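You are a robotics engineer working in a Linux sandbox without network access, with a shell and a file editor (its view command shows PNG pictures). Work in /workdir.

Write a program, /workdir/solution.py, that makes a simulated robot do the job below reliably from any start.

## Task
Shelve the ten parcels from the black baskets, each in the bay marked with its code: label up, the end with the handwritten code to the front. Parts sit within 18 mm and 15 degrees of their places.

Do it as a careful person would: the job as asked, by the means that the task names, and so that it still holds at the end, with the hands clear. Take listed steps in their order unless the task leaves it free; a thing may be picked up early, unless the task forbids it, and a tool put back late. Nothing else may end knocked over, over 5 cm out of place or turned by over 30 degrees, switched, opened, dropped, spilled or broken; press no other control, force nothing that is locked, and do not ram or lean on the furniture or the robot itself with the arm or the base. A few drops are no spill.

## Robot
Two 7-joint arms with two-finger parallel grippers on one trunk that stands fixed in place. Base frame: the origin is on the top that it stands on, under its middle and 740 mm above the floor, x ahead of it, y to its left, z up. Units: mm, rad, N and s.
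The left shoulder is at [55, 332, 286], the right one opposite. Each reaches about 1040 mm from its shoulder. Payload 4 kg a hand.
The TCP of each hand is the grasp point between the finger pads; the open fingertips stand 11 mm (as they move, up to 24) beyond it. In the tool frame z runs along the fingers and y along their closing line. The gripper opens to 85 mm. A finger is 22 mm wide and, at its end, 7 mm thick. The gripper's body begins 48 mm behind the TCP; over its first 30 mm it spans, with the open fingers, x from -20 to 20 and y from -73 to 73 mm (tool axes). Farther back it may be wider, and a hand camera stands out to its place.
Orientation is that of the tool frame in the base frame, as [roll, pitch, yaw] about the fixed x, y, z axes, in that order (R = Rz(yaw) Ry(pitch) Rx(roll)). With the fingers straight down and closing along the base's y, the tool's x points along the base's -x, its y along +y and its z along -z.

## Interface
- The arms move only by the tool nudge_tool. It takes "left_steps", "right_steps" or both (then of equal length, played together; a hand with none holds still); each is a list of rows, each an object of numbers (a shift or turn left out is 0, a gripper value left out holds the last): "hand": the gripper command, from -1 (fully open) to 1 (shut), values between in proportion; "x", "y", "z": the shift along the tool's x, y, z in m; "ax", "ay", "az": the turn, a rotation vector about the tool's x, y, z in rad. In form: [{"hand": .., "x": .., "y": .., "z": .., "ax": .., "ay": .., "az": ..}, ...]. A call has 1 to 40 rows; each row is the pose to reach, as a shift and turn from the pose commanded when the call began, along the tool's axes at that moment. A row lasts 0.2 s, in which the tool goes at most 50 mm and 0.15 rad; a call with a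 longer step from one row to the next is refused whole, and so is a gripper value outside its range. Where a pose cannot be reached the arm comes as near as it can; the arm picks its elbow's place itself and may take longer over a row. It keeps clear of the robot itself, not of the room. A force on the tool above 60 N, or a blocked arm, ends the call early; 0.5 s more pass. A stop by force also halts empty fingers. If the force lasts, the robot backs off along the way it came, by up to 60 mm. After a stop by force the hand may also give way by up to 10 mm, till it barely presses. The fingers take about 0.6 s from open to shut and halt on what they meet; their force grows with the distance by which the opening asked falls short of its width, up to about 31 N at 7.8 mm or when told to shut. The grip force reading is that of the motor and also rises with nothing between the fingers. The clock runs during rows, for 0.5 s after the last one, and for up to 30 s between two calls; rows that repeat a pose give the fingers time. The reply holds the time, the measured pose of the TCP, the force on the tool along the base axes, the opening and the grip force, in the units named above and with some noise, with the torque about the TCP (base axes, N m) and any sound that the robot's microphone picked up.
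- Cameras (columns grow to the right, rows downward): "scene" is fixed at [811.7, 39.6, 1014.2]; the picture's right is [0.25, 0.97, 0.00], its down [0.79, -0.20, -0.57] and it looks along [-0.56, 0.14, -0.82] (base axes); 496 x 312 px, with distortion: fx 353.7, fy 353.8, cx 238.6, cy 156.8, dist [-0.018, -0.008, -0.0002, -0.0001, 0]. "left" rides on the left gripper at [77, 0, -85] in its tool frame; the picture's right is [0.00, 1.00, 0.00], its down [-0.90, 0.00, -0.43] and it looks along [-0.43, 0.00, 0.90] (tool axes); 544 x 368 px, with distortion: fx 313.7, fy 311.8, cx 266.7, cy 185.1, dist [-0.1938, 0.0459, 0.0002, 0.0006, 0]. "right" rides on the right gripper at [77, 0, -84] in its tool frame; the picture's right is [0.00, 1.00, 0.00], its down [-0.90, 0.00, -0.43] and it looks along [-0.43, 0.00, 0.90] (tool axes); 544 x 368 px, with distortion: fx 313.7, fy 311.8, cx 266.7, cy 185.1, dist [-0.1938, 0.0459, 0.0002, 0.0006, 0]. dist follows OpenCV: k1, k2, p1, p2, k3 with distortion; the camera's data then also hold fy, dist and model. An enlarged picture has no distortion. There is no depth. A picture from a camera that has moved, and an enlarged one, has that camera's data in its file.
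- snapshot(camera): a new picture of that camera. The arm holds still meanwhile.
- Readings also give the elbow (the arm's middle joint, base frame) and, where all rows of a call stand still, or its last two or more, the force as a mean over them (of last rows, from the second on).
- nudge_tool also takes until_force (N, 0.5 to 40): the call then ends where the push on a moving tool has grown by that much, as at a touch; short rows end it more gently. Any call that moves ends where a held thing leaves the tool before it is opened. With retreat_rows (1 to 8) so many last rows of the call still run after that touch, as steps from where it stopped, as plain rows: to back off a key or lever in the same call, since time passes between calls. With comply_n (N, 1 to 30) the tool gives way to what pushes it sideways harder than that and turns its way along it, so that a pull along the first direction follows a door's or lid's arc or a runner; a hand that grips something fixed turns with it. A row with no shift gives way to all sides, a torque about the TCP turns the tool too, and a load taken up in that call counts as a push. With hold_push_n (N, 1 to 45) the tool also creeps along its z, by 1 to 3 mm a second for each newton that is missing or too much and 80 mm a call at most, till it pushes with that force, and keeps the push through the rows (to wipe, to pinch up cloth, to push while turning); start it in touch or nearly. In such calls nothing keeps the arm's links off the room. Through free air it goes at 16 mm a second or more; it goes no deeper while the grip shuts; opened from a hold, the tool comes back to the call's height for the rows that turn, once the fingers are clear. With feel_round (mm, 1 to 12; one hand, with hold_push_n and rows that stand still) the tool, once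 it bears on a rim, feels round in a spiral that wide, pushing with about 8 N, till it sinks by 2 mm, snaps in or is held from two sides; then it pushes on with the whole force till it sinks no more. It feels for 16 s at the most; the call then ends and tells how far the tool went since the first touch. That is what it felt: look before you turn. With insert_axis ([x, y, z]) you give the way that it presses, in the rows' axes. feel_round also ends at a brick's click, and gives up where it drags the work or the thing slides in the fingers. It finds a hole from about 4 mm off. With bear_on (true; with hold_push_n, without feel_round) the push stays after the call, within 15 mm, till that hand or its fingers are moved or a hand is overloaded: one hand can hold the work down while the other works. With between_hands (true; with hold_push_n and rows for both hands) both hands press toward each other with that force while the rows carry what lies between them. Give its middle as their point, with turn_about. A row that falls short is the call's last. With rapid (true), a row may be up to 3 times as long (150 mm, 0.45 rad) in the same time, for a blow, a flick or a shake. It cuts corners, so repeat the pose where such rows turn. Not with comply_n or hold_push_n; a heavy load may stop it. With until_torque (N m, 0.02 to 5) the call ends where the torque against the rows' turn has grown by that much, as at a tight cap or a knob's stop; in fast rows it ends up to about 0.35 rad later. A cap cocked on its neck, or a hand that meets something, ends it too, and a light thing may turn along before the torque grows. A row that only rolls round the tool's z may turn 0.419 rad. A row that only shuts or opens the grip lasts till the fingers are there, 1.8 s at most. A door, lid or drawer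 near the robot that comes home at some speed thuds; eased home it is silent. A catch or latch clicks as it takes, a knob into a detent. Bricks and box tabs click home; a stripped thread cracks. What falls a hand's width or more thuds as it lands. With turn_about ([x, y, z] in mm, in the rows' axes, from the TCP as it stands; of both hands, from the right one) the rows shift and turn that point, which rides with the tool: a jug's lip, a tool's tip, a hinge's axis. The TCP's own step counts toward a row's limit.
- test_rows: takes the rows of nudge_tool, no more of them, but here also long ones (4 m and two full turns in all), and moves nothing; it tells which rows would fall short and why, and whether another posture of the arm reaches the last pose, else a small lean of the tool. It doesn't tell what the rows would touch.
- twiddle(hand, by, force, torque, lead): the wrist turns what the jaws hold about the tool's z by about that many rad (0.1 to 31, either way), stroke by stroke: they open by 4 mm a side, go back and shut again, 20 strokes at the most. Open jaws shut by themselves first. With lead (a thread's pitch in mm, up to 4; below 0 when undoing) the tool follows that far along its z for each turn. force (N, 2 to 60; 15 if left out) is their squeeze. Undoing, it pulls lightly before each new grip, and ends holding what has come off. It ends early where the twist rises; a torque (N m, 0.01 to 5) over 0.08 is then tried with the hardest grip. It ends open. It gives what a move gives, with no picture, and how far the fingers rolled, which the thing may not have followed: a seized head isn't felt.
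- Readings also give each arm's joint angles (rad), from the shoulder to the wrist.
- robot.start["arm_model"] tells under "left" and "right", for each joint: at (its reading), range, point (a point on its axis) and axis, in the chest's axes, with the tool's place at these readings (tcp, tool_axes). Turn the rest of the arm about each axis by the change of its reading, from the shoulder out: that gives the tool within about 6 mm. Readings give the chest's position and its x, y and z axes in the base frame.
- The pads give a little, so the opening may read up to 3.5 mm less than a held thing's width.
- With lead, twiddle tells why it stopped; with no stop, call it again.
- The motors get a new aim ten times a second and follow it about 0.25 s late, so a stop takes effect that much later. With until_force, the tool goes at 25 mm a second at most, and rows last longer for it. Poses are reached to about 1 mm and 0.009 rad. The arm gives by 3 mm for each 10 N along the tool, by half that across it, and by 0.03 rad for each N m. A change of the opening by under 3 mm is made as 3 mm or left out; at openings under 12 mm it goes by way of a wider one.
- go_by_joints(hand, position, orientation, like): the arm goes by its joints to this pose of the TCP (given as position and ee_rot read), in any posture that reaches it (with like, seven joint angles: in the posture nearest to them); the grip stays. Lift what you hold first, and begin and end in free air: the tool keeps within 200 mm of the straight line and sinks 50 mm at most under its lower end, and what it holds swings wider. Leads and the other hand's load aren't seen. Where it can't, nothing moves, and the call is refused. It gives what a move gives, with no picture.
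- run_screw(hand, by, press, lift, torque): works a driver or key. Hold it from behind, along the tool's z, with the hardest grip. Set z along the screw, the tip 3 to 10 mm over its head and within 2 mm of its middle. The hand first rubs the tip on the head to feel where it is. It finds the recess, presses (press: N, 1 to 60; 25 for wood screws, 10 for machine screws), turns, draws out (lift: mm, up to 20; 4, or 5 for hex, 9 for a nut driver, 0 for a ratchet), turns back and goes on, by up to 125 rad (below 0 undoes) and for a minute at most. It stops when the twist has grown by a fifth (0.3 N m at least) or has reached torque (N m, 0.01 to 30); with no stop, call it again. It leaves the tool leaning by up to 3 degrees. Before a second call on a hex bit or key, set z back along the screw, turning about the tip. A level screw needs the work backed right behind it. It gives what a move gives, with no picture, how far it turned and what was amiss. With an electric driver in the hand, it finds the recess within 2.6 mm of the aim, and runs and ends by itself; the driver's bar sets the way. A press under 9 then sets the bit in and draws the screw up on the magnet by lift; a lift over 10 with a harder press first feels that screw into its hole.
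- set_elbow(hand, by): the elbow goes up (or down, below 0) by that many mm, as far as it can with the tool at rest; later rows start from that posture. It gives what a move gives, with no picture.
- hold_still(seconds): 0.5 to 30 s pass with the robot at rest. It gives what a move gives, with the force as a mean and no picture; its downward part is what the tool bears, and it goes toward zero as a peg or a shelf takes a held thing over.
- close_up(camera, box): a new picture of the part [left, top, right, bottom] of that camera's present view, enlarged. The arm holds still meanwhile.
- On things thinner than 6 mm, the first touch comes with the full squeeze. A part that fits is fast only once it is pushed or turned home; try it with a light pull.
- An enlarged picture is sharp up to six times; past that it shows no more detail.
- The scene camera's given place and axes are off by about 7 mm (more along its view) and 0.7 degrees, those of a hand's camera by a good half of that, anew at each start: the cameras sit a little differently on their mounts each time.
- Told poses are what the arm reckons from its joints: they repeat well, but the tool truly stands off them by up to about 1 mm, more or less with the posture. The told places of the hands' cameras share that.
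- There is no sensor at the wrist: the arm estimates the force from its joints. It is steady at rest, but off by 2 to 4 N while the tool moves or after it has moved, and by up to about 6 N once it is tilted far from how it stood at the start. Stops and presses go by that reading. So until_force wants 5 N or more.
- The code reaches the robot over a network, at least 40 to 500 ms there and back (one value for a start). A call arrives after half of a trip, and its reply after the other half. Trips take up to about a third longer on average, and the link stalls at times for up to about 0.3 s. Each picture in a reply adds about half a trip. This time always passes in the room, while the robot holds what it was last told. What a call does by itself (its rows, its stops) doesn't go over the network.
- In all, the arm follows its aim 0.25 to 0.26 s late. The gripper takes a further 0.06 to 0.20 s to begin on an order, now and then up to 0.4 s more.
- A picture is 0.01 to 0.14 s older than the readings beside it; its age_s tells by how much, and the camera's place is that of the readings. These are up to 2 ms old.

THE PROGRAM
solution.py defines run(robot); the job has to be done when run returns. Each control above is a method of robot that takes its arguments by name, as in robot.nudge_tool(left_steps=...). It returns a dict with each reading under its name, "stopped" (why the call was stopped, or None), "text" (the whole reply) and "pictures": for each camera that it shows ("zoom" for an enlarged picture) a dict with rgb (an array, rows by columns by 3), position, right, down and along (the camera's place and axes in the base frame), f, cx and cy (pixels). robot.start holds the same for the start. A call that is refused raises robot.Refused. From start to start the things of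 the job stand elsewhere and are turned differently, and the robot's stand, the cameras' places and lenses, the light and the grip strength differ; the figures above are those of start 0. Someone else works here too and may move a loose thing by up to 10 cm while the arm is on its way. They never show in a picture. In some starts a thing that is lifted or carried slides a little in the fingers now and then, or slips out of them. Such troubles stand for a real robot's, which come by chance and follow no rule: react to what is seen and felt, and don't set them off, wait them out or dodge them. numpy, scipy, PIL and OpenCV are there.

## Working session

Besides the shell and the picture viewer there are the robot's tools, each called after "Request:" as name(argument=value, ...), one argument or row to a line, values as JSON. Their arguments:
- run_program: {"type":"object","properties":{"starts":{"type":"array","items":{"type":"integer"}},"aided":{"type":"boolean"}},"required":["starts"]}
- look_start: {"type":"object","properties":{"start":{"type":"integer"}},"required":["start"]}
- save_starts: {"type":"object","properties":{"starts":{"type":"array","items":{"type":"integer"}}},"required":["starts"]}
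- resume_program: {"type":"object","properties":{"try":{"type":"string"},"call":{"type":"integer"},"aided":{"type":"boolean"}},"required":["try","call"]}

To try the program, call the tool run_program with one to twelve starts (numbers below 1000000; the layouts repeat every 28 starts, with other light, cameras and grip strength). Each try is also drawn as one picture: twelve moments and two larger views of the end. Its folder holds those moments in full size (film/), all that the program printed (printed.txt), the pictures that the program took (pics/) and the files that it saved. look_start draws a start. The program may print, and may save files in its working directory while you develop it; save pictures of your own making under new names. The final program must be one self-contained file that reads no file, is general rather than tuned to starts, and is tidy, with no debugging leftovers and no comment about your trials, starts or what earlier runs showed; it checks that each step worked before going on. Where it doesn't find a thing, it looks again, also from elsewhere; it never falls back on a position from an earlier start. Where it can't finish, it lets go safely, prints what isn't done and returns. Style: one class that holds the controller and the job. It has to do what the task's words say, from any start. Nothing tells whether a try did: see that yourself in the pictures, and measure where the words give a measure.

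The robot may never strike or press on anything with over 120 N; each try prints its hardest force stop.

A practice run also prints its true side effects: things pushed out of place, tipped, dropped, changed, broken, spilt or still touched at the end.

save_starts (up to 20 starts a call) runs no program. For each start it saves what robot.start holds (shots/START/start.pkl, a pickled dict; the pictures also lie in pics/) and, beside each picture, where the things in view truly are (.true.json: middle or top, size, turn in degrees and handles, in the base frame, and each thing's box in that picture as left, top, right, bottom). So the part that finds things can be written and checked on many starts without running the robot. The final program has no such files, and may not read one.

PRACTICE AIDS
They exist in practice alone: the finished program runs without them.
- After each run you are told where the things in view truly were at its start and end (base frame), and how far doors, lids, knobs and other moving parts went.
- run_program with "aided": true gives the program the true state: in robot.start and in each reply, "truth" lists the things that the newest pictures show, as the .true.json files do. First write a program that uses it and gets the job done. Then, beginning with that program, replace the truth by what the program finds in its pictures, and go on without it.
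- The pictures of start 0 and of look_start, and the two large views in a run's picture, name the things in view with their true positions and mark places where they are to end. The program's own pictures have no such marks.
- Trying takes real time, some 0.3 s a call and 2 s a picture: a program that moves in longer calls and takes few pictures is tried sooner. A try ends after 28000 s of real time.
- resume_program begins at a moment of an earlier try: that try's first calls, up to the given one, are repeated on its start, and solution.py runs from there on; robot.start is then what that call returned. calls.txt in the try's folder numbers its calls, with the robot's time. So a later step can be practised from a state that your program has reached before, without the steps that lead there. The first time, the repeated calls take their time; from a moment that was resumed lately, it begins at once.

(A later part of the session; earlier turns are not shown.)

```bash
cd /workdir && sed -n 420,800p dev/core.py
```

```text
        gain = 1 + r * (k1 + r * (k2 + r * k3))
        bent = np.stack([x * gain + 2 * p1 * x * y + p2 * (r + 2 * x * x),
                         y * gain + 2 * p2 * x * y + p1 * (r + 2 * y * y)], axis=-1)
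        return np.where(r[..., None] < 2.5, bent * view.focus + view.middle, -1e4)

    def sample(self, view, image, points, step=None):
        """The image's values at a grid of points, smoothed to suit its step, and which points are in view."""
        if step:
            distance = np.linalg.norm(points.mean(axis=(0, 1)) - view.place)
            image = cv2.GaussianBlur(image, (0, 0), max(0.3, 0.4 * step * view.focus[0] / distance))
        u, v = np.moveaxis(self.project(view, points).astype(np.float32), -1, 0)
        inside = (u >= 0) & (u <= image.shape[1] - 1) & (v >= 0) & (v <= image.shape[0] - 1)
        return cv2.remap(image, u, v, cv2.INTER_LINEAR, borderMode=cv2.BORDER_REPLICATE), inside

    def cardboard(self, view):
        """How brown each pixel is, with the picture's colour cast taken out."""
        rgb = cv2.GaussianBlur(view.rgb, (0, 0), 0.8)
        tint = np.median((rgb[..., 0] + 10) / (rgb[..., 2] + 10))
        red, blue = rgb[..., 0], rgb[..., 2] * np.float32(np.clip(tint, 0.7, 1.25))
        return (red - blue) / (red + blue + 20)

    def search(self, view, image, patterns, step, centre, span, yaws, least):
        """Where patterns match on the level plane through centre, best first: (score, point, yaw, pattern)."""
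        plan, inside = self.sample(view, image, grid(centre, np.eye(3), (2 * span, 2 * span), step), step)
        plan[~inside] = np.median(plan)
        middle, hits = (len(plan) - 1) / 2, []
        for yaw in yaws:
            warp = cv2.getRotationMatrix2D((middle, middle), -np.degrees(yaw), 1)
            turned = cv2.warpAffine(plan, warp, plan.shape, borderMode=cv2.BORDER_REFLECT)
            for number, pattern in enumerate(patterns):
                score = cv2.matchTemplate(turned, pattern, cv2.TM_CCOEFF_NORMED)
                for peak in np.argwhere((score > least) & (score == cv2.dilate(score, np.ones((15, 15))))):
                    offset = (peak + (np.array(pattern.shape) - 1) / 2 - middle) * step
                    hits.append((score[tuple(peak)], centre + heading(yaw) @ [*offset, 0], yaw, number))
        return sorted(hits, key=lambda hit: -hit[0])

    def align(self, view, image, pattern, step, centre, axes, free, blurs=(2.5, 1.2), prepare=np.asarray):
        """Fit a flat pattern to the picture; free picks from its shifts, its turns and its scale."""
        place, _ = self.camera(view)
        local, scale = grid(np.zeros(3), np.eye(3), np.multiply(pattern.shape, step), step), 1.0
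        image = cv2.GaussianBlur(image, (0, 0), max(0.3, 0.4 * step * view.focus[0] / np.linalg.norm(centre - place)))

        def detail(values, inside, blur):
            weight = inside.astype(np.float32)
            fine, coarse = [cv2.GaussianBlur(values * weight, (0, 0), sigma / step)
                            / np.maximum(cv2.GaussianBlur(weight, (0, 0), sigma / step), 1e-3)
                            for sigma in (blur, 3 * blur + 4)]
            return (fine - coarse) / ((fine - coarse)[inside].std() + 1e-6)

        for blur in blurs:
            for _ in range(15):
                patch, inside = self.sample(view, image, centre + scale * local @ axes.T)
                core = ndimage.binary_erosion(inside)
                eye = (place - centre) @ axes
                if core.mean() < 0.35 or eye[2] < 10:
                    return SimpleNamespace(centre=centre, axes=axes, scale=scale, score=0.0, seen=0.0)
                seen, wanted = detail(prepare(patch), inside, blur), detail(pattern, inside, blur)
                du, dv = [slope[core] for slope in np.gradient((seen + wanted) / 2, step * scale)]
                points = scale * local[core]
                rays = points - eye
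                slope = np.stack([du, dv, -(du * rays[:, 0] + dv * rays[:, 1]) / rays[:, 2]], axis=1)
                jacobian = np.c_[slope, np.cross(points, slope) / 30, (slope * points).sum(axis=1) / 30][:, free]
                miss = (wanted - seen)[core]
                weighted = jacobian.T / (1 + (miss / 0.7) ** 2)
                normal = weighted @ jacobian
                change = np.zeros(7)
                damping = (1e-4 * np.trace(normal) / len(free) + 1e-9) * np.eye(len(free))
                change[free] = np.linalg.solve(normal + damping, weighted @ miss)
                change *= min(1, 2 * blur / max(abs(change).max(), 1e-9))
                centre, axes = centre + axes @ change[:3], axes @ turn(change[3:6] / 30)
                scale *= np.exp(change[6] / 30)
                if abs(change).max() < 0.03:
                    break
        score = float(np.mean(seen[core] * wanted[core]) / (seen[core].std() * wanted[core].std() + 1e-6))
        return SimpleNamespace(centre=centre, axes=axes, scale=scale, score=score, seen=float(inside.mean()))

    # ------------------------------------------------------------------ labels, tags and codes

    def label_pattern(self, width, step):
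        points = grid(np.zeros(3), np.eye(3), (1.55 * width, 1.1 * width), step / 2)
        along, across = points[..., 0] / (1.414 * width) + 0.5, points[..., 1] / width + 0.5
        pattern = np.full(along.shape, 0.35, np.float32)
        for top, foot, left, right, shade in LABEL_LAYOUT:
            pattern[(along > top) & (along < foot) & (across > left) & (across < right)] = shade
        return cv2.resize(pattern, None, fx=0.5, fy=0.5, interpolation=cv2.INTER_AREA)

    def find_labels(self, view, centre, span):
        """The upward labels round a point, as they show on the level plane through it."""
        widths, labels, tried = (37, 41, 45, 50, 55), [], []
        patterns = [cv2.GaussianBlur(self.label_pattern(width, 1.6), (0, 0), 0.8) for width in widths]
        hits = self.search(view, view.paper, patterns, 1.6, centre, span, np.radians(range(0, 360, 10)), 0.45)
        for _, point, yaw, number in hits:
            if len(tried) < 24 and all(np.linalg.norm(point - other) > 10 for other in tried) \
                    and all(np.linalg.norm(point - label.centre) > 38 for label in labels):
                tried.append(point)
                pattern = self.label_pattern(widths[number], TEXTURE_STEP)
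                fits = [self.align(view, view.paper, pattern, TEXTURE_STEP, point, heading(yaw + flip), FLAT + [6])
                        for flip in (0, np.pi)]
                label = max(fits, key=lambda fit: fit.score)
                if label.score > 0.72 and label.seen > 0.9:
                    label.width = widths[number] * label.scale
                    labels.append(label)
        return labels

    def tag_pattern(self, step, count=1):
        points = grid(np.zeros(3), np.eye(3), (28, 48 + BAY_PITCH * (count - 1)), step / 2)
        up, across = abs(points[..., 0]), abs((points[..., 1] + BAY_PITCH / 2) % BAY_PITCH - BAY_PITCH / 2)
        pattern = np.where((up < 12) & (across < 20), 1.0, 0.78).astype(np.float32)
        pattern[(up < 6.5) & (across > 4.5) & (across < 13)] = 0.62
        pattern[(up < 1) & (across < 13)] = 0.45
        return cv2.resize(pattern, None, fx=0.5, fy=0.5, interpolation=cv2.INTER_AREA)

    def find_tag_rows(self, view):
        """The rack's pose at which both rows of tags match best: (score, front middle, yaw)."""
        step, best = 1.5, (-1.0, None, None)
        row = self.tag_pattern(step, BAYS_PER_TIER)
        for yaw in np.radians(np.arange(-15, 16, 1.5)):
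            axes = heading(yaw)
            for ahead in np.arange(70, 260, 4.0):
                front, score = view.place * [1, 1, 0] - [ahead, 0, 0], 0
                for back, height, _ in TIERS:
                    strip = grid(front + axes @ [-back, 0, height], axes @ TAG_AXES, ((len(row) + 4) * step, 660), step)
                    score += cv2.matchTemplate(self.sample(view, view.red, strip)[0], row, cv2.TM_CCOEFF_NORMED).max(0)
                peak = int(np.argmax(score))
                if score[peak] / len(TIERS) > best[0]:
                    best = (score[peak] / len(TIERS), front + axes[:, 1] * (peak - (len(score) - 1) / 2) * step, yaw)
        return best

    def read_digits(self, view, centre, axes, size):
        """The ink of the two digits of a code, each brought to one size."""
        patch = cv2.GaussianBlur(self.sample(view, view.red, grid(centre, axes, size, size[0] / 60))[0], (0, 0), 1)
        white, black = np.percentile(patch, [70, 4])
        ink = np.clip((white - patch) / (white - black + 1e-6), 0, 1).astype(np.float32)
        _, blobs, stats, _ = cv2.connectedComponentsWithStats((ink > 0.5).astype(np.uint8))
        height, width = ink.shape
        strokes = np.isin(blobs, [i for i, (x, y, w, h, area) in enumerate(stats) if i and area > 40
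                                  and y < 0.65 * height and y + h > 0.35 * height
                                  and x < 0.92 * width and x + w > 0.08 * width])
        if not strokes.any():
            return []
        ink *= cv2.dilate(strokes.astype(np.uint8), np.ones((5, 5)))
        first, last = np.flatnonzero(strokes.any(axis=0))[[0, -1]]
        wide, digits = int(0.36 * (last - first)) + 1, []
        for columns in (slice(first, first + wide), slice(last + 1 - wide, last + 1)):
            top, foot = np.flatnonzero(strokes[:, columns].any(axis=1))[[0, -1]]
            digit = cv2.resize(ink[top:foot + 1, columns], (24, 32), interpolation=cv2.INTER_AREA)
            digits.append(cv2.GaussianBlur(np.pad(digit, 4), (0, 0), 1.3))
        return digits

    def likeness(self, code, other):
        """How alike two handwritten codes are, allowing for slant and breadth; 1 is the same."""
        warps = [np.float32([[wide, slant, 20 - 16 * wide - 20 * slant], [0, 1, 2]])
                 for wide in (0.85, 1, 1.18) for slant in (-0.15, 0, 0.15)]
        return sum(max(cv2.matchTemplate(cv2.warpAffine(a, warp, (40, 44)), b, cv2.TM_CCOEFF_NORMED).max()
                       for warp in warps) for a, b in zip(code, other)) / 2

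    # ------------------------------------------------------------------ survey

    def middle_of_work(self, pictures):
        """The y half way along the cardboard that shows next to white paper and black plastic."""
        table = grid(np.array([260.0, 0, USUAL_TOP]), np.eye(3), (540, 2000), 6.0)
        masks = np.zeros((3, *table.shape[:2]), np.uint8)
        for picture in pictures:
            view = self.as_view(picture)
            bright = view.rgb.max(axis=2)
            for mask, image in zip(masks, (self.cardboard(view) - 0.18, view.paper - 1.2 * np.median(view.paper),
                                           0.4 * np.median(bright) - bright)):
                values, inside = self.sample(view, image, table)
                mask[inside & (values > 0)] = 1
        parcels = masks[0] & cv2.dilate(masks[1], np.ones((9, 9))) & cv2.dilate(masks[2], np.ones((9, 9))) > 0
        return np.percentile(table[parcels][:, 1], [5, 95]).mean() if parcels.any() else 0.0

    def read_tags(self):
        """Look closely at the rack from the front. Gives the pictures, or None if a tag doesn't show."""
        front, axes, views, close = self.rack.front, heading(self.rack.yaw), [], []
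        for ahead, side in ((180, 100), (180, -100), (150, 160), (150, -160), (130, 0)):
            self.aim(front + axes @ [ahead, side, 250], self.rack.yaw, 0.25 + ahead / 400)
            views.append(self.snapshot())
            close += [self.close_up(views[-1], front + axes @ [-back, side, height], 150) for back, height, _ in TIERS]
            bays = [self.find_bay(close + views, tier, column) for tier in TIERS for column in range(BAYS_PER_TIER)]
            if len(views) > 1 and all(bays):
                self.bays = bays
                return close + views
        return None

    def find_bay(self, views, tier, column):
        """A bay with its tag's place and code, from the first picture that shows the tag; or None."""
        (back, height, shelf), axes = tier, heading(self.rack.yaw)
        offset = np.array([-back, BAY_PITCH * (column - (BAYS_PER_TIER - 1) / 2), height])
        centre, axes = self.rack.front + axes @ offset, axes @ TAG_AXES
        for view in views:
            _, shift = best_match(self.sample(view, view.red, grid(centre, axes, (60, 76), 1.0), 1.0)[0],
                                  self.tag_pattern(1.0))
            tag = self.align(view, view.red, self.tag_pattern(0.5), 0.5, centre + axes[:, :2] @ shift, axes,
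                             [0, 1], (2.5, 1.5))
            if tag.seen > 0.99 and tag.score > 0.5:
                return SimpleNamespace(centre=tag.centre, axes=tag.axes, offset=offset, shelf=shelf, portrait=view,
                                       code=self.read_digits(view, tag.centre, tag.axes, (19, 35)),
                                       name=f"bay {column + 1} of tier {TIERS.index(tier) + 1}")
        return None

    def find_rack(self, y):
        """Look for the rack with each arm in turn, the one nearer to y first. Gives the pictures of the tags."""
        hands = [("left", "right"), ("right", "left")]
        for working, self.hand in hands if y > 0 else hands[::-1]:
            self.park()
            self.hand = working
            foot = self.arm_foot()[1]
            for offset in (0, 120, -120):
                self.aim(np.array([580, np.clip(y, foot - 100, foot + 100) + offset, 380]), 0.0, 0.4)
                view = self.snapshot()
                score, front, yaw = self.find_tag_rows(view)
                if score > 0.3:
                    self.rack = SimpleNamespace(front=front, yaw=yaw)
                    views = self.read_tags()
                    if views:
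                        return views + [view]
                    self.rack = None
        return None

    def sideways(self, point):
        """The camera's yaw that suits the arm over a point: outward beside the rack, forward over it."""
        aside = point[1] - self.rack.front[1]
        return np.pi / 2 * np.sign(aside) if abs(aside) > 200 else 0.0

    def overview(self, point):
        """A picture from high over a point."""
        yaw = self.sideways(point)
        self.aim(np.r_[point[:2], 430] + 10 * heading(yaw)[:, 0], yaw, -0.25)
        return self.snapshot()

    def lookouts(self, near):
        """Points over the whole of the work, the nearest first."""
        spots = [(280, -130), (280, 130), (430, 0), *itertools.product((130, 340), (-500, -300, 300, 500))]
        points = [np.array([x, self.rack.front[1] + y, USUAL_TOP]) for x, y in spots]
        return sorted(points, key=lambda point: np.linalg.norm(point - near))

    def find_basket(self, view, near):
        """The pose of the basket round a point, from its dark rim against the table."""
        step = 3.0
        points = grid(np.zeros(3), np.eye(3), np.add(BASKET_SIZE, 30), step)
        out = (abs(points[..., :2]) - np.divide(BASKET_SIZE, 2)).max(axis=-1)
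        pattern = np.clip(out / step + 0.5, 0, 1).astype(np.float32)
        grey = view.rgb.mean(axis=2)
        table = np.minimum(grey / np.percentile(grey, 60), 1).astype(np.float32)
        table[cv2.dilate((self.cardboard(view) > 0.1).astype(np.uint8), np.ones((3, 3))) > 0] = 0.3
        table = cv2.morphologyEx(table, cv2.MORPH_OPEN, np.ones((7, 7)))
        centre = np.array([near[0], near[1], BASKET_RIM])
        hits = self.search(view, table, [pattern], step, centre, 290, np.radians(np.arange(-45, 46, 1.5)), 0.3)
        if not hits:
            return None
        fit = self.align(view, table, pattern, step, hits[0][1], heading(hits[0][2]), FLAT, (3.0,))
        return SimpleNamespace(centre=fit.centre, yaw=yaw_of(fit.axes), sure=fit.score > 0.58)

    def note_basket(self, view, near):
        """Keep a basket's pose; a doubtful one never takes the place of one that is known."""
        basket = self.find_basket(view, near)
        if basket:
            others = [b for b in self.baskets if np.linalg.norm(b.centre - basket.centre) > 300]
            if basket.sure or len(others) == len(self.baskets) < 2:
                self.baskets = others + [basket]

    def basket_at(self, point, margin):
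        """The basket over which a point lies, at least margin inside its rim; or None."""
        return next((b for b in self.baskets if all(abs((point - b.centre) @ heading(b.yaw))[:2] + margin
                                                    < np.divide(BASKET_SIZE, 2))), None)

    def meet_parcels(self, whole, near):
        """Take a portrait from straight above of each new label round a point. Gives the pictures."""
        labels = self.find_labels(whole, np.r_[near[:2], USUAL_TOP], 260)
        middle = min(labels, key=lambda label: np.linalg.norm((label.centre - near)[:2]), default=None)
        views = [whole]
        for label in sorted(labels, key=lambda label: (label is middle, label.centre[0])):
            if any(np.linalg.norm((label.centre - p.centre)[:2]) < 35 for p in self.parcels):
                continue
            self.aim(np.r_[label.centre[:2], 290], 0.0 if label is middle else self.sideways(near), -0.2)
            views.append(self.snapshot())
            close = self.close_up(views[-1], label.centre, 105)
            for seen in self.find_labels(close, label.centre, 70):
                if np.linalg.norm(seen.centre - label.centre) < 25:
                    self.parcels.append(SimpleNamespace(
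                        centre=seen.centre, axes=seen.axes, label_width=seen.width, portrait=close,
                        size=np.array([115.0, 56.0, 70.0]), located=True, tries=0, balked=[], shunned=[], jammed=[]))
        return views

    def track(self, thing, size, views, free, blurs):
        """The directions in which the pictures show a label or a tag, beginning with its portrait."""
        patch = grid(thing.centre, thing.axes, size, TEXTURE_STEP)
        texture = self.sample(thing.portrait, thing.portrait.paper, patch, TEXTURE_STEP)[0]
        sightings = [(thing.portrait, self.direction(thing.portrait, thing.centre))]
        for view in views:
            eye = (view.place - thing.centre) @ thing.axes
            if np.linalg.norm(view.place - thing.portrait.place) > 5 and eye[2] > 0.35 * np.linalg.norm(eye):
                fit = self.align(view, view.paper, texture, TEXTURE_STEP, thing.centre, thing.axes, free, blurs)
                if fit.score > 0.82 and fit.seen > 0.95:
                    sightings.append((view, self.direction(view, fit.centre)))
        return sightings

    def calibrate(self, basket_views, rack_views, blurs):
        """Adjust the camera's mounting and the places of labels and tags together to all pictures."""
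        things = self.parcels + self.bays
        tracks = [self.track(p, np.multiply((1.5, 1.05), p.label_width), basket_views, FLAT + [6], blurs)
                  for p in self.parcels] + [self.track(bay, (24, 40), rack_views, [0, 1], (1.5,)) for bay in self.bays]
        owner = [number for number, track in enumerate(tracks) for _ in track]
        views, directions = zip(*itertools.chain(*tracks))
        places, axes = np.array([v.place for v in views]), np.array([v.axes for v in views])
        heights = np.array([USUAL_TOP] * len(self.parcels) + [bay.offset[2] for bay in self.bays])
        leeway = np.array([30.0] * len(self.parcels) + [1.5] * len(self.bays))

        def misses(values):
            points = values[6:].reshape(-1, 3)
            local = (np.einsum("ni,nij->nj", points[owner] - places, axes) - values[:3]) @ turn(values[3:6] / 300)
            aside = local[:, :2] - np.array(directions) * local[:, 2:]
            return np.r_[aside.ravel() / 0.4, (points[:, 2] - heights) / leeway, values[:3] / 3, values[3:6] / 2]

        seed = np.r_[self.mount[:3], self.mount[3:] * 300, np.ravel([thing.centre for thing in things])]
        values = optimize.least_squares(misses, seed, loss="soft_l1").x
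        ranges = [np.linalg.norm(p.centre - self.camera(p.portrait)[0]) for p in self.parcels]
        self.mount = np.r_[values[:3], values[3:6] / 300]
        for thing, point in zip(things, values[6:].reshape(-1, 3)):
            thing.centre = point
        for parcel, track, before in zip(self.parcels, tracks, ranges):
            parcel.label_width *= np.linalg.norm(parcel.centre - self.camera(parcel.portrait)[0]) / before
            rays = [(view.place - parcel.centre) / np.linalg.norm(view.place - parcel.centre) for view, _ in track]
            parcel.parallax = np.linalg.norm(np.ptp(rays, axis=0))

    def describe(self, parcel):
        """Take a parcel's size, code and looks from its portrait."""
        view, width, step = parcel.portrait, parcel.label_width, 0.5
        label = self.align(view, view.paper, self.label_pattern(width, TEXTURE_STEP), TEXTURE_STEP,
                           parcel.centre, parcel.axes, [5], (1.2,))
        parcel.axes = label.axes
        parcel.code = self.read_digits(view, parcel.centre + 0.335 * width * parcel.axes[:, 0], parcel.axes,
                                       (0.43 * width, 0.92 * width))
        patch = grid(parcel.centre, parcel.axes, (1.37 * width, 0.92 * width), TEXTURE_STEP)
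        parcel.texture = print_on(self.sample(view, view.paper, patch, TEXTURE_STEP)[0])
        brown, halves = self.cardboard(view), []
        reach = np.arange(0.707 * width + 3, 66, step)
        for sense in (1, -1):
            strip = parcel.centre + sense * reach[:, None, None] * parcel.axes[:, 0] \
                + np.linspace(-0.45, 0.45, 21)[None, :, None] * width * parcel.axes[:, 1]
            profile = np.percentile(self.sample(view, brown, strip)[0], 60, axis=1)
            beyond = np.flatnonzero(profile < 0.5 * profile[:6].mean())
            halves.append(reach[beyond[0]] if len(beyond) else reach[-1])
        parcel.size = np.array([2 * min(halves), width / LABEL_SHARE, parcel.centre[2] - BASKET_FLOOR])

    def fit_rack(self):
        tags, offsets = [np.array([getattr(bay, name)[:2] for bay in self.bays]) for name in ("centre", "offset")]
        a, b = offsets - offsets.mean(axis=0), tags - tags.mean(axis=0)
        yaw = np.arctan2(np.sum(a[:, 0] * b[:, 1] - a[:, 1] * b[:, 0]), np.sum(a * b))
        front = np.r_[tags.mean(axis=0) - heading(yaw)[:2, :2] @ offsets.mean(axis=0), 0]
        self.rack = SimpleNamespace(front=front, yaw=yaw)

    def match_codes(self):
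        """Give each parcel the bay whose tag is most like its code; forget those that are in doubt."""
        sure = [p for p in self.parcels if p.parallax > 0.2]
        scores = np.reshape([self.likeness(p.code, bay.code) for p in sure for bay in self.bays], (-1, len(self.bays)))
        self.parcels = []
        for row, column in zip(*optimize.linear_sum_assignment(-scores)):
            if scores[row, column] > 0.8:
                sure[row].bay = self.bays[column]
                self.parcels.append(sure[row])

    def survey(self, shift):
        """Find rack, baskets and parcels, and which parcel goes where. shift moves the first looks aside."""
        self.rack, self.bays, self.baskets, self.parcels, self.mount = None, [], [], [], np.zeros(6)
        rack_views = self.find_rack(self.middle_of_work(self.robot.start["pictures"].values()) + shift)
        if not rack_views:
            return
        views, sights = [], []
        for side in (-1, 1):
            near = self.rack.front + [shift - 160, side * 380, 0]
            for _ in range(4):
                whole = self.overview(near)
                basket = self.find_basket(whole, near)
                if basket is None or basket.sure and np.linalg.norm((basket.centre - near)[:2]) < 50:
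                    break
                near = basket.centre
            sights.append((whole, near))
            views += self.meet_parcels(whole, near)
        for near in self.lookouts(near):
```

```bash
cd /workdir && sed -n 800,1349p dev/core.py | cut -c1-200 | head -c 29500
```

```text
        for near in self.lookouts(near):
            if len(self.parcels) < PARCEL_COUNT:
                views += self.meet_parcels(self.overview(near), near)
        for blurs in ((5, 2.5, 1.2), (1.2,)):
            self.calibrate(views, rack_views, blurs)
        self.fit_rack()
        for whole, near in sights:
            self.note_basket(whole, near)
        for parcel in self.parcels:
            self.describe(parcel)
        self.match_codes()

    # ------------------------------------------------------------------ keeping track

    def fit_label(self, parcel, view, free, pose, blurs=(4, 2.5, 1.2)):
        return self.align(view, view.paper, parcel.texture, TEXTURE_STEP, *pose, free, blurs, print_on)

    def seek_label(self, parcel, view, centre, axes):
        """Fit the parcel's label from a rough pose: first by a search on its plane, then with all freedoms."""
        size = np.multiply(parcel.texture.shape, TEXTURE_STEP) + 32
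        patch = print_on(self.sample(view, view.paper, grid(centre, axes, size, TEXTURE_STEP), TEXTURE_STEP)[0])
        _, shift = best_match(*[cv2.GaussianBlur(image, (0, 0), 2) for image in (patch, parcel.texture)])
        fits = []
        for start in (centre, centre + axes[:, :2] @ shift * TEXTURE_STEP):
            fit = self.fit_label(parcel, view, FLAT, (start, axes))
            fits.append(self.fit_label(parcel, view, FREE, (fit.centre, fit.axes)))
        return max(fits, key=lambda fit: fit.score)

    def refresh(self, parcel, view):
        """Take the parcel's pose from a close picture, if its label shows near where it was thought to be."""
        fit = self.seek_label(parcel, view, parcel.centre, parcel.axes)
        if fit.score < 0.93 or fit.seen < 0.7:
            return False
        if fit.axes[2, 2] > np.cos(0.06):
            fit = self.fit_label(parcel, view, FLAT + [2], (fit.centre, levelled(fit.axes)), (1.2,))
        parcel.centre, parcel.axes = fit.centre, fit.axes
        return True

    def recognise(self, view, near):
        """Take the poses of all parcels whose labels show level and upward round a point."""
        eye = self.camera(view)[0]
        for height in (USUAL_TOP, 160):
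            for label in self.find_labels(view, np.r_[near[:2], height], 260):
                fits = [self.fit_label(p, view, FLAT + [2], (eye + (label.centre - eye) * p.label_width / label.width,
                                                             label.axes), (1.2,)) for p in self.parcels]
                parcel, fit = max(zip(self.parcels, fits), key=lambda pair: pair[1].score)
                known = parcel.located and np.linalg.norm(cast(eye, parcel.centre, fit.centre[2]) - fit.centre) < 3 \
                    and abs(wrap(yaw_of(fit.axes) - yaw_of(parcel.axes))) < 0.08
                if fit.score > 0.88 and not known:
                    tops = np.array([BASKET_FLOOR] + [shelf for _, _, shelf in TIERS]) + parcel.size[2]
                    top = min([*tops[abs(tops - fit.centre[2]) < 10], fit.centre[2]], key=lambda z: z not in tops)
                    parcel.centre, parcel.axes, parcel.located = cast(eye, fit.centre, top), fit.axes, True

    def stray_cardboard(self, view, centre, span):
        """The largest patch of cardboard that no located parcel explains, as points on the plane through centre."""
        step, eye = 2.0, self.camera(view)[0]
        points = grid(centre, np.eye(3), (2 * span, 2 * span), step)
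        brown, inside = self.sample(view, self.cardboard(view), points)
        ahead, aside, _ = np.moveaxis(points - self.rack.front, -1, 0)
        mask = ((brown > 0.14) & inside & (ahead < 90) & (abs(aside) < 600)).astype(np.uint8)
        for parcel in self.parcels:
            if parcel.located:
                shadow = cast(eye, parcel.centre + self.corners(parcel, 3) @ parcel.axes.T, centre[2])
                cv2.fillConvexPoly(mask, cv2.convexHull(np.int32((shadow - points[0, 0])[:, 1::-1] / step + 0.5)), 0)
        mask = cv2.morphologyEx(mask, cv2.MORPH_OPEN, np.ones((3, 3)))
        patches = ndimage.label(cv2.dilate(mask, np.ones((31, 31))))[0] * mask
        areas = np.bincount(patches[mask > 0], minlength=1) * step ** 2
        return points[patches == areas.argmax()] if areas.max() > 700 else None

    def fit_box(self, size, sights, middle, starts):
        """The middle and axes of the box whose outline agrees best with the patches seen: (view, points)."""
        corners = np.array(list(itertools.product((-0.5, 0.5), repeat=3))) * size
        ways = np.array([heading(yaw)[0] for yaw in np.radians(range(0, 360, 10))]).T
        bounds = [(self.camera(view)[0], points[0, 2], (points @ ways).max(axis=0) + 1) for view, points in sights]

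        def misses(values, axes):
            points = values[:3] + corners @ (turn(values[3:] / 50) @ axes).T
            over = np.ravel([(cast(eye, points, height) @ ways).max(axis=0) - far for eye, height, far in bounds])
            return np.where(over > 0, 0.4 * over, over)

        fits = [(optimize.least_squares(misses, np.r_[middle, 0, 0, 0], args=(axes,), loss="arctan", f_scale=3,
                                        x_scale=5, max_nfev=60), axes) for axes in starts]
        fit, axes = min(fits, key=lambda pair: pair[0].cost)
        return fit.x[:3], turn(fit.x[3:] / 50) @ axes

    def inspect(self, parcel, near):
        """Look from all sides at a parcel that has tumbled, and take its pose from its outline and its label."""
        under = [b[5] for b in self.low_blocks() if clearance(np.r_[near[:2], -50][None], b)[0] < 0]
        near, sights, close = np.r_[near[:2], max(under) + 35], [], []
        for yaw in self.bearing(near) + np.radians([-135, -45, 45, 135]):
            if self.aim(near + heading(yaw) @ [115, 0, 205], yaw, 0.1):
                view = self.snapshot()
                points = self.stray_cardboard(view, near, 130)
                if points is not None:
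                    sights.append((view, points))
                    close.append(self.close_up(view, points.mean(axis=0), 125))
        if len(sights) < 2:
            return
        lying = (np.eye(3), turn([np.pi / 2, 0, 0]), turn([0, np.pi / 2, 0]))
        middle, box = self.fit_box(parcel.size, sights, near,
                                   [heading(yaw) @ axes for yaw in np.radians(range(0, 180, 30)) for axes in lying])
        labels, hidden = [], []
        for roll, flip in itertools.product(range(4), range(2)):
            axes = box @ turn([roll * np.pi / 2, 0, 0]) @ heading(flip * np.pi)
            centre = middle + axes[:, 2] * parcel.size[2 - roll % 2] / 2
            facing = [axes[:, 2] @ (view.place - centre) / np.linalg.norm(view.place - centre) for view in close]
            labels += [self.seek_label(parcel, view, centre, axes) for view, cos in zip(close, facing) if cos > 0.2]
            hidden.append((-max(facing) - roll % 2, axes))
        label = max(labels, key=lambda fit: fit.score, default=None)
        axes = label.axes if label and label.score > 0.7 else max(hidden, key=lambda face: face[0])[1]
        middle, axes = self.fit_box(parcel.size, sights, middle, [axes])
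        if label and label.score > 0.92:
            middle, axes = label.centre - label.axes[:, 2] * parcel.size[2] / 2, label.axes
        if abs(axes[2]).max() > np.cos(0.08):
            axes = levelled(axes)
        parcel.centre, parcel.axes, parcel.located = middle + axes[:, 2] * parcel.size[2] / 2, axes, True

    def look_closer(self, parcel):
        """Take a parcel's height and tilt from near by, unless it lies on the floor of a basket."""
        if self.basket_at(parcel.centre, 25) is None or parcel.centre[2] > BASKET_FLOOR + parcel.size[2] + 1:
            yaw = self.sideways(parcel.centre)
            self.aim(parcel.centre + heading(yaw) @ [50, 0, 210], yaw, -0.2)
            self.refresh(parcel, self.close_up(self.snapshot(), parcel.centre, 80))

    def look_for(self, parcel, near):
        """Find a parcel that is not where it was thought to be: first near a point, then all over the work."""
        parcel.located = False
        self.set_gap(FULL_GAP)
        basket = self.basket_at(near, 0)
        for point in [basket.centre if basket else near] + self.lookouts(near):
            view = self.overview(point)
            self.recognise(view, point)
            if self.sideways(point):
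                self.note_basket(view, point)
            for _ in range(2):
                stray = None if parcel.located else self.stray_cardboard(view, np.r_[point[:2], USUAL_TOP], 300)
                if stray is None:
                    break
                offset, point = np.linalg.norm((stray.mean(axis=0) - view.place)[:2]), stray.mean(axis=0)
                if offset < 50:
                    break
                view = self.overview(point)
                self.recognise(view, point)
            if parcel.located:
                self.look_closer(parcel)
            elif stray is not None:
                self.inspect(parcel, point)
            if parcel.located:
                return

    def seat(self, parcel):
        """How the parcel sits in the hand, as its pose in the tool frame; None if its label doesn't show there."""
        view, (position, axes), hits = self.snapshot(), self.pose(), []
        image, pattern = [cv2.GaussianBlur(a, (0, 0), 1.2) for a in (view.paper, parcel.texture)]
        size = np.multiply(pattern.shape, TEXTURE_STEP) + [80, 4]
        for pitch, height in itertools.product(np.radians(range(-48, 49, 8)), range(-26, 23, 4)):
            plane = axes @ FLIP @ turn([0, pitch, 0])
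            centre = position + plane[:, 2] * height
            strip = print_on(self.sample(view, image, grid(centre, plane, size, TEXTURE_STEP))[0])
            score, shift = best_match(cv2.GaussianBlur(strip, (0, 0), 1.2), pattern)
            hits.append((score, centre + plane[:, :2] @ shift * TEXTURE_STEP, plane))
        fit = self.fit_label(parcel, view, IN_GRIP, max(hits, key=lambda hit: hit[0])[1:], (2, 1.2))
        return ((fit.centre - position) @ axes, axes.T @ fit.axes) if fit.score > 0.85 else None

    def goal(self, parcel):
        """The parcel's pose in its bay: in the middle, and a little off the back rim."""
        ahead = 0.25 * (BAY_DEPTH - parcel.size[0]) / 2 - BAY_SETBACK
        offset = parcel.bay.offset * [1, 1, 0] + [ahead, 0, parcel.bay.shelf + parcel.size[2]]
        return self.rack.front + heading(self.rack.yaw) @ offset, heading(self.rack.yaw)

    def in_bay(self, parcel):
        goal, goal_axes = self.goal(parcel)
        return parcel.located and np.linalg.norm(parcel.centre - goal) < 8 \
            and np.linalg.norm(rotvec(goal_axes.T @ parcel.axes)) < 0.14

    def check_rack(self):
        """Look once more at both tiers, and search for whatever is no longer in its bay."""
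        doubtful = []
        for back, _, shelf in TIERS:
            tier = self.rack.front + heading(self.rack.yaw) @ [-back - BAY_SETBACK, 0, shelf]
            self.aim(tier + heading(self.rack.yaw) @ [100, 0, 310], self.rack.yaw, 0.1)
            view = self.snapshot()
            for parcel in self.parcels:
                if parcel.bay.shelf == shelf and self.in_bay(parcel):
                    fit = self.fit_label(parcel, view, FLAT, (parcel.centre, parcel.axes))
                    if fit.score > 0.88:
                        parcel.centre, parcel.axes = fit.centre, fit.axes
                    else:
                        doubtful.append(parcel)
        for parcel in doubtful:
            self.look_for(parcel, parcel.centre)

    # ------------------------------------------------------------------ planning

    def tall_blocks(self):
        """The wall, the robot's mast and the bases of its arms."""
        return [block((ELBOW_LIMIT - 150, 0), 0, 200, 3000, 2000), block((-10, 0), 0, 50, 50, 2000)] \
            + [block(model["point"][0], 0, 100, 100, 350) for model in self.robot.start["arm_model"].values()]

    def fixed_blocks(self):
        """The table, the foot of the mast, the rack with its dividers and rims, and the baskets' walls."""
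        table = BASKET_FLOOR if self.rack else TIERS[-1][2] + DIVIDER_HEIGHT
        blocks = [block((0, 0), 0, 3000, 3000, table), block((0, 0), 0, 156, 56, 102)]
        for back, _, shelf in TIERS if self.rack else ():
            yaw, width = self.rack.yaw, BAY_PITCH * BAYS_PER_TIER
            middle = self.rack.front + heading(yaw) @ [-back - BAY_SETBACK, 0, 0]
            blocks.append(block(middle, yaw, 2 * BAY_SETBACK + 2, width + 12, shelf))
            blocks.append(block(middle - heading(yaw)[:, 0] * BAY_SETBACK, yaw, 4, width, shelf + DIVIDER_HEIGHT))
            for side in np.linspace(-width / 2, width / 2, BAYS_PER_TIER + 1):
                blocks.append(block(middle + heading(yaw)[:, 1] * side, yaw, BAY_DEPTH, 4, shelf + DIVIDER_HEIGHT))
        for basket, side in itertools.product(self.baskets, range(4)):
            yaw = basket.yaw + side * np.pi / 2
            middle = basket.centre + heading(yaw)[:, 0] * (BASKET_SIZE[side % 2] - BASKET_WALL) / 2
            blocks.append(block(middle, yaw, BASKET_WALL, BASKET_SIZE[1 - side % 2], BASKET_RIM))
        return blocks

    def low_blocks(self, but=()):
        """All that the hand can pass over, but for some parcels."""
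        return self.fixed_blocks() + [self.parcel_block(p) for p in self.parcels
                                      if p.located and not any(p is other for other in but)]

    def corners(self, parcel, margin=0):
        """Points round the parcel, in its own frame."""
        shares = itertools.product((-0.5, -0.25, 0, 0.25, 0.5), (-0.5, 0, 0.5), (-0.5, 0.5))
        return np.array(list(shares)) * (parcel.size + 2 * margin) - UP * parcel.size[2] / 2

    def parcel_block(self, parcel, pose=None):
        centre, axes = pose or (parcel.centre, parcel.axes)
        yaw = yaw_of(axes[:, [np.argmin(abs(axes[2]))]])
        points = self.corners(parcel) @ axes.T @ heading(yaw)
        low, high = points.min(axis=0), points.max(axis=0)
        return block(centre + heading(yaw) @ (low + high) / 2, yaw, *(high - low)[:2], centre[2] + high[2])

    def grips(self, axes, width, places):
        """Grips with these axes at each (TCP, cost), with the fingers opened more or less and off centre or not."""
        return [SimpleNamespace(at=at, axes=axes, width=width, gap=min(width + spare, FULL_GAP), aside=aside,
                                cost=cost + 3 / (spare / 2 - abs(aside)) + abs(aside) / 10, watched=False)
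                for at, cost in places
                for spare, aside in ((20, 0), (14, 0), (9, 0), (6, 0), (16, 4.5), (16, -4.5), (10, 2.5), (10, -2.5))]

    def usual_grips(self, parcel):
        """Grips from above on a parcel's sides, with its label in the camera's view."""
        reach = tip_reach(parcel.size[1] - 2)
        places = [(np.array([along, 0, reach - depth]), ((30 - depth) / 8) ** 2 + (along / 10) ** 2)
                  for depth in (30, 26, 22, 18, 14, 10) for along in (0, 7, -7, 14, -14, 22, -22)]
        grips = self.grips(FLIP, parcel.size[1], places)
        for grip in grips:
            grip.watched = True
        return grips

    def hands(self, grips, pose, parting=False):
        """The hand's outline for each grip on a parcel in this pose, as it comes down and shuts or as it lets go."""
        outlines = [hand_outline(g.width + 8) if parting
                    else np.vstack([hand_outline(g.gap) + [0, g.aside, 0], hand_outline(g.width)[:24]]) for g in grips]
        return np.array([g.at + outline @ g.axes.T for g, outline in zip(grips, outlines)]) @ pose[1].T + pose[0]

    def waiting(self):
        return [p for p in self.parcels if p.located and p.tries < MOST_TRIES and not self.in_bay(p)]

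    def plan(self, parcels):
        """The next move straight into a bay, from the order that leaves the fingers the most room; or None."""
        ready = [p for p in parcels if p.axes[2, 2] > 0.9 and len(p.balked) < 2]
        fixed = self.low_blocks(but=ready) + self.tall_blocks()
        before = [self.parcel_block(p) for p in ready]
        after = [self.parcel_block(p, self.goal(p)) for p in ready]

        def crowding(points, blocks):
            room = clearance(points, blocks)
            return np.where(room > 0.5, np.maximum(0, 5 - room) ** 2 / 4, BLOCKED)

        tables = []
        for parcel in ready:
            grips, pose, goal = self.usual_grips(parcel), (parcel.centre, parcel.axes), self.goal(parcel)
            taking, leaving = self.hands(grips, pose), self.hands(grips, goal, parting=True)
            top = self.corners(parcel, -8)[1::2] + 12 * UP
            bodies = np.vstack([pose[0] + top @ pose[1].T, goal[0] + (top - UP * (parcel.size[2] - 15)) @ goal[1].T])
            both = np.concatenate([taking, leaving, np.broadcast_to(bodies, (len(grips), *bodies.shape))], axis=1)
            tables.append((grips, [grip.cost for grip in grips] + crowding(both, fixed + parcel.shunned).max(axis=1),
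                           crowding(both, before), crowding(both, after)))

        def step(number, left):
            """The cost and the grip of taking this parcel first of those left, and those left after it."""
            rest, gone = tuple(n for n in left if n != number), [n for n in range(len(ready)) if n not in left]
            grips, cost, unmoved, moved = tables[number]
            total = cost + unmoved[:, rest].sum(axis=1) + moved[:, gone].sum(axis=1)
            return total.min(), grips[total.argmin()], rest

        @functools.lru_cache(maxsize=None)
        def least(left):
            return min((cost + least(rest) for cost, _, rest in (step(n, left) for n in left)), default=0)

        moves = []
        for number, parcel in enumerate(ready):
            cost, grip, rest = step(number, range(len(ready)))
            if cost < BLOCKED:
                away = np.linalg.norm(parcel.centre - self.pose()[0])
                moves.append((cost + least(rest) + away / 1000, parcel, grip, self.goal(parcel)))
        return min(moves, key=lambda move: move[0])[1:] if moves else None

    def rescue_grips(self, parcel, pose, blocks):
        """The free grips on a parcel however it lies, each with the side that it can turn up; the best first."""
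        upward, grips = pose[1][2], []
        for closing, way in itertools.product((1, 2), (1, -1)):
            if abs(upward[closing]) > 0.75:
                continue
            across, vertical = way * np.eye(3)[closing], max((0, 3 - closing), key=lambda n: abs(upward[n]))
            top = np.sign(upward[vertical]) * np.eye(3)[vertical]
            side = np.cross(across, top)
            high, wide = abs(top) @ parcel.size / 2, abs(side) @ parcel.size / 2
            leans = [(lean, False) for lean in (0, 0.4, -0.4, 0.75, -0.75, 0.95, -0.95)]
            for lean, turning in leans + [(lean, True) for lean in (0.62, -0.62, 0.78, -0.78, 0.95, -0.95)]:
                offsets = [np.sign(lean) * max(wide - 20, 30 - wide)] if turning else np.linspace(-1, 1, 7) * (wide - 4)
                places = [(top * (high - sink) + side * offset - UP * parcel.size[2] / 2,
                           ((14 - sink) / 8) ** 2 + (offset / 15) ** 2 + 2 * abs(abs(lean) - 0.78 * turning))
                          for sink in (14, 8, 1, -6) for offset in offsets]
                along = -np.cos(lean) * top - np.sin(lean) * side
                axes = np.array([np.cross(across, along), across, along]).T
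                for grip in self.grips(axes, parcel.size[closing], places):
                    grip.top = np.sign(lean) * side if turning else top
                    if upward @ along < -0.5 and turns_to_go(grip.top) + turning <= turns_to_go(top):
                        grips.append(grip)
        if not grips:
            return []
        for grip, grip.room in zip(grips, clearance(self.hands(grips, pose), blocks).min(axis=1)):
            grip.cost += max(0, 8 - grip.room) ** 2 / 4 if grip.room > 0 else BLOCKED
        best = {}
        for grip in sorted(grips, key=lambda grip: grip.cost + 15 * turns_to_go(grip.top)):
            if grip.cost < BLOCKED:
                best.setdefault((*grip.axes.flat, *grip.top), grip)
        return list(best.values())

    def reaches(self, position, axes):
        """Whether the arm can come down to this pose from high above it, with its elbow well off the wall."""
        joints = self.posture(position + 200 * UP, axes)
        if joints is None or self.posture(position, axes) is None:
            return False
        path = self.foresee(joints, [(position + height * UP, axes) for height in range(180, -1, -20)])
        return path.elbow_room > 30 and abs(path.joints[2]) < 1.3 and not (path.cramped or path.wound)

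    def open_places(self, parcel, grip, blocks):
        """Poses in the baskets in which this grip can set the parcel down, those with the most room first."""
        upright = np.array([np.cross(grip.axes[:, 1], grip.top), grip.axes[:, 1], grip.top])
        places = []
        for basket, along, across, yaw in itertools.product(
                self.baskets, (0, 50, -50, 100, -100), (0, 30, -30), np.radians(range(0, 360, 30))):
            axes = heading(basket.yaw + yaw) @ upright
            middle = basket.centre + heading(basket.yaw) @ [along, across, 0]
            middle[2] = BASKET_FLOOR + abs(grip.top) @ parcel.size / 2
            pose = middle + axes[:, 2] * parcel.size[2] / 2, axes
            hand = clearance(self.hands([grip], pose, parting=True)[0], blocks).min()
            body = clearance((pose[0] + self.corners(parcel) @ axes.T) * [1, 1, 0] + UP * BASKET_RIM, blocks).min()
            if min(hand, body) > 6:
                away = np.linalg.norm(middle - parcel.centre)
                places.append((away / 50 + np.hypot(along, across) / 30 - min(hand, 20) - body - axes[0, 0], pose))
        return [pose for _, pose in sorted(places, key=lambda place: place[0])]

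    def plan_rescue(self, parcels):
        """A move that brings a tumbled or hemmed-in parcel into the open, nearer to label up if it can; or None."""
        for parcel in sorted(parcels, key=lambda p: (p.axes[2, 2] > 0.9, -p.centre[2])):
            pose, blocks = (parcel.centre, parcel.axes), self.low_blocks(but=[parcel]) + self.tall_blocks()
            for grip in self.rescue_grips(parcel, pose, blocks + parcel.shunned):
                if any(np.allclose(grip.axes, axes) for axes in parcel.balked) \
                        or not self.reaches(*tool_pose(pose, grip)):
                    continue
                for place in self.open_places(parcel, grip, blocks)[:40]:
                    to_go = turns_to_go(grip.top)
                    if self.reaches(*tool_pose(place, grip)) and (to_go == 0 or any(
                            turns_to_go(then.top) < to_go and self.reaches(*tool_pose(place, then))
                            for then in self.rescue_grips(parcel, place, blocks))):
                        return parcel, grip, place
        return None

    def pusher(self, box, side, shift, blocks):
        """A pose behind a side of a parcel's box from which the shut fingers are free to push by shift; or None."""
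        yaw, poses = box[2] + side * np.pi / 2, []
        back = np.array([box[0], box[1], box[5]]) - (box[3 + side % 2] + FINGER + PUSH_RUN_UP) * heading(yaw)[:, 0]
        for sense, lean, aside, depth in itertools.product((1, -1), (0, .3, -.3, .55, -.55), (0, 8, -8), (34, 27, 20)):
            axes = downward(yaw + sense * np.pi / 2, lean)
            position = back + heading(yaw) @ [0, aside, -depth] - axes[:, 2] * tip_reach(0)
            hand = position + hand_outline(0) @ axes.T
            room = min(clearance(sweep(hand, 150 * UP), blocks + [box]).min(), clearance(sweep(hand, shift), blocks).min())
            if room > 3:
                poses.append((4 * abs(lean) + abs(aside) / 3 - depth / 8 - min(room, 8), (position, axes)))
        return next((pose for _, pose in sorted(poses, key=lambda pair: pair[0])[:8]
                     if self.reaches(*pose) and self.reaches(pose[0] + shift, pose[1])), None)

    def plan_push(self, parcels):
        """The shortest push that should slide a parcel to where it can be gripped; or None."""
        for parcel, distance, side, slant in itertools.product(parcels, range(20, 241, 20), range(4), (0, 0.4, -0.4)):
            blocks, box = self.low_blocks(but=[parcel]) + self.tall_blocks(), self.parcel_block(parcel)
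            way = heading(box[2] + side * np.pi / 2 + slant)[:, 0]
            body, goal = parcel.centre + self.corners(parcel) @ parcel.axes.T, box[:2] + distance * way[:2]
            if any(way @ other > 0.98 for other in parcel.jammed) \
                    or goal[0] > max(box[0], self.rack.front[0] + TABLE_AHEAD) \
                    or np.linalg.norm(goal - self.arm_foot()) < min(240, np.linalg.norm(box[:2] - self.arm_foot())) \
                    or any(clearance(sweep(body, distance * way), blocks) < np.minimum(clearance(body, blocks), 2) - 2.5):
                continue
            pose, shift = (parcel.centre + distance * way, parcel.axes), (PUSH_RUN_UP + distance) * way
            grips = self.rescue_grips(parcel, pose, blocks + parcel.shunned)
            if any(grip.room > 3 and self.reaches(*tool_pose(pose, grip)) for grip in grips):
                if start := self.pusher(box, side, shift, blocks):
                    return parcel, *start, shift
        return None

    # ------------------------------------------------------------------ handling

    def approach(self, parcel, grip):
        """The tool's pose round the parcel, and that above it with the fingertips clear of all parcels near."""
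        position, axes = tool_pose((parcel.centre, parcel.axes), grip)
        position = position + axes[:, 1] * grip.aside
        clear = 42 + max(self.parcel_block(p)[5] for p in self.parcels
                         if p.located and np.linalg.norm(p.centre - parcel.centre) < 125)
        rising = UP - axes[2, 1] * axes[:, 1]
        return (position, axes), (position + rising / rising[2] * (clear - position[2]), axes)

    def has_left(self, parcel, pose):
        shifts = self.corners(parcel) @ (parcel.axes - pose[1]).T + parcel.centre - pose[0]
        return np.linalg.norm(shifts, axis=1).max() > 6

    def take(self, parcel, grip):
        """Grip the parcel. True if it is in the hand; otherwise the hand is clear and the parcel looked up anew."""
        planned = parcel.centre, parcel.axes
        around, above = self.approach(parcel, grip)
        if not self.travel(*above, above[0][2] - around[0][2]):
            return False
        self.set_gap(grip.gap)
        if grip.watched and not self.refresh(parcel, self.snapshot()):
            self.look_for(parcel, planned[0])
            return False
        if self.has_left(parcel, planned):
            return False
        around, above = self.approach(parcel, grip)
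        if self.line(*above) and (self.gently(*around) or not grip.watched and self.is_at(*around)):
            self.set_gap(grip.width - 5)
            if not self.holds():
                self.set_gap(grip.width - 12)
            if self.holds() and (self.gap() < grip.width + 2.2 or self.lowest_tip() > BASKET_RIM):
                return True
            if self.holds():
                # More than the parcel is in the jaws, perhaps a basket's wall: next time stay over its rim.
                parcel.shunned = [block(parcel.centre, 0, 400, 400, BASKET_RIM + 1)]
            self.set_gap(grip.gap)
        self.line(*above)
        self.look_for(parcel, parcel.centre)
        return False

    def set_down(self, parcel, grip, first_seat, pose):
        """Carry the held parcel to a pose and lower it till it rests there. True if it does."""
        (position, axes), hover = tool_pose(pose, grip), 36 if grip.watched else 65
        if not any(self.travel(position + hover * UP, axes, hover) for _ in range(2) if self.holds()):
            return False
        seat = first_seat and self.seat(parcel)
        if seat:
            # The squeezed label looks a little farther off than it is, in both pictures alike.
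            bias = np.clip(first_seat[0] + grip.at @ grip.axes, -4, 4)
            axes = axes @ turn([0, rotvec(first_seat[1] @ seat[1].T)[1], 0])
            position = pose[0] - axes @ ((seat[0] - bias) * [1, 0, 1])
            self.line(position + 22 * UP, axes)
        if self.holds() and self.gently(position + 6 * UP, axes):
            self.line(position - 5 * UP, axes, 2.0, until_force=6)
        rest = self.pose()[0]
        if self.holds() and rest[2] - position[2] < (8 if seat else 25 if grip.watched else 55):
            return True
        self.line(rest + 40 * UP, axes)
        return False

    def move(self, parcel, grip, goal):
        """Take a parcel to a pose, or else back to where it was, and see where it ends up."""
        parcel.tries += 1
        planned = parcel.centre, parcel.axes
        if not self.take(parcel, grip):
            parcel.balked += [] if self.has_left(parcel, planned) else [grip.axes]
            return
        seat = self.seat(parcel) if grip.watched else None
        origin, corners = (parcel.centre, parcel.axes), (self.corners(parcel) - grip.at) @ grip.axes
        parcel.located, parcel.balked, parcel.jammed = False, [], []
        swings = [0] if grip.watched else [-0.6, -0.
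```

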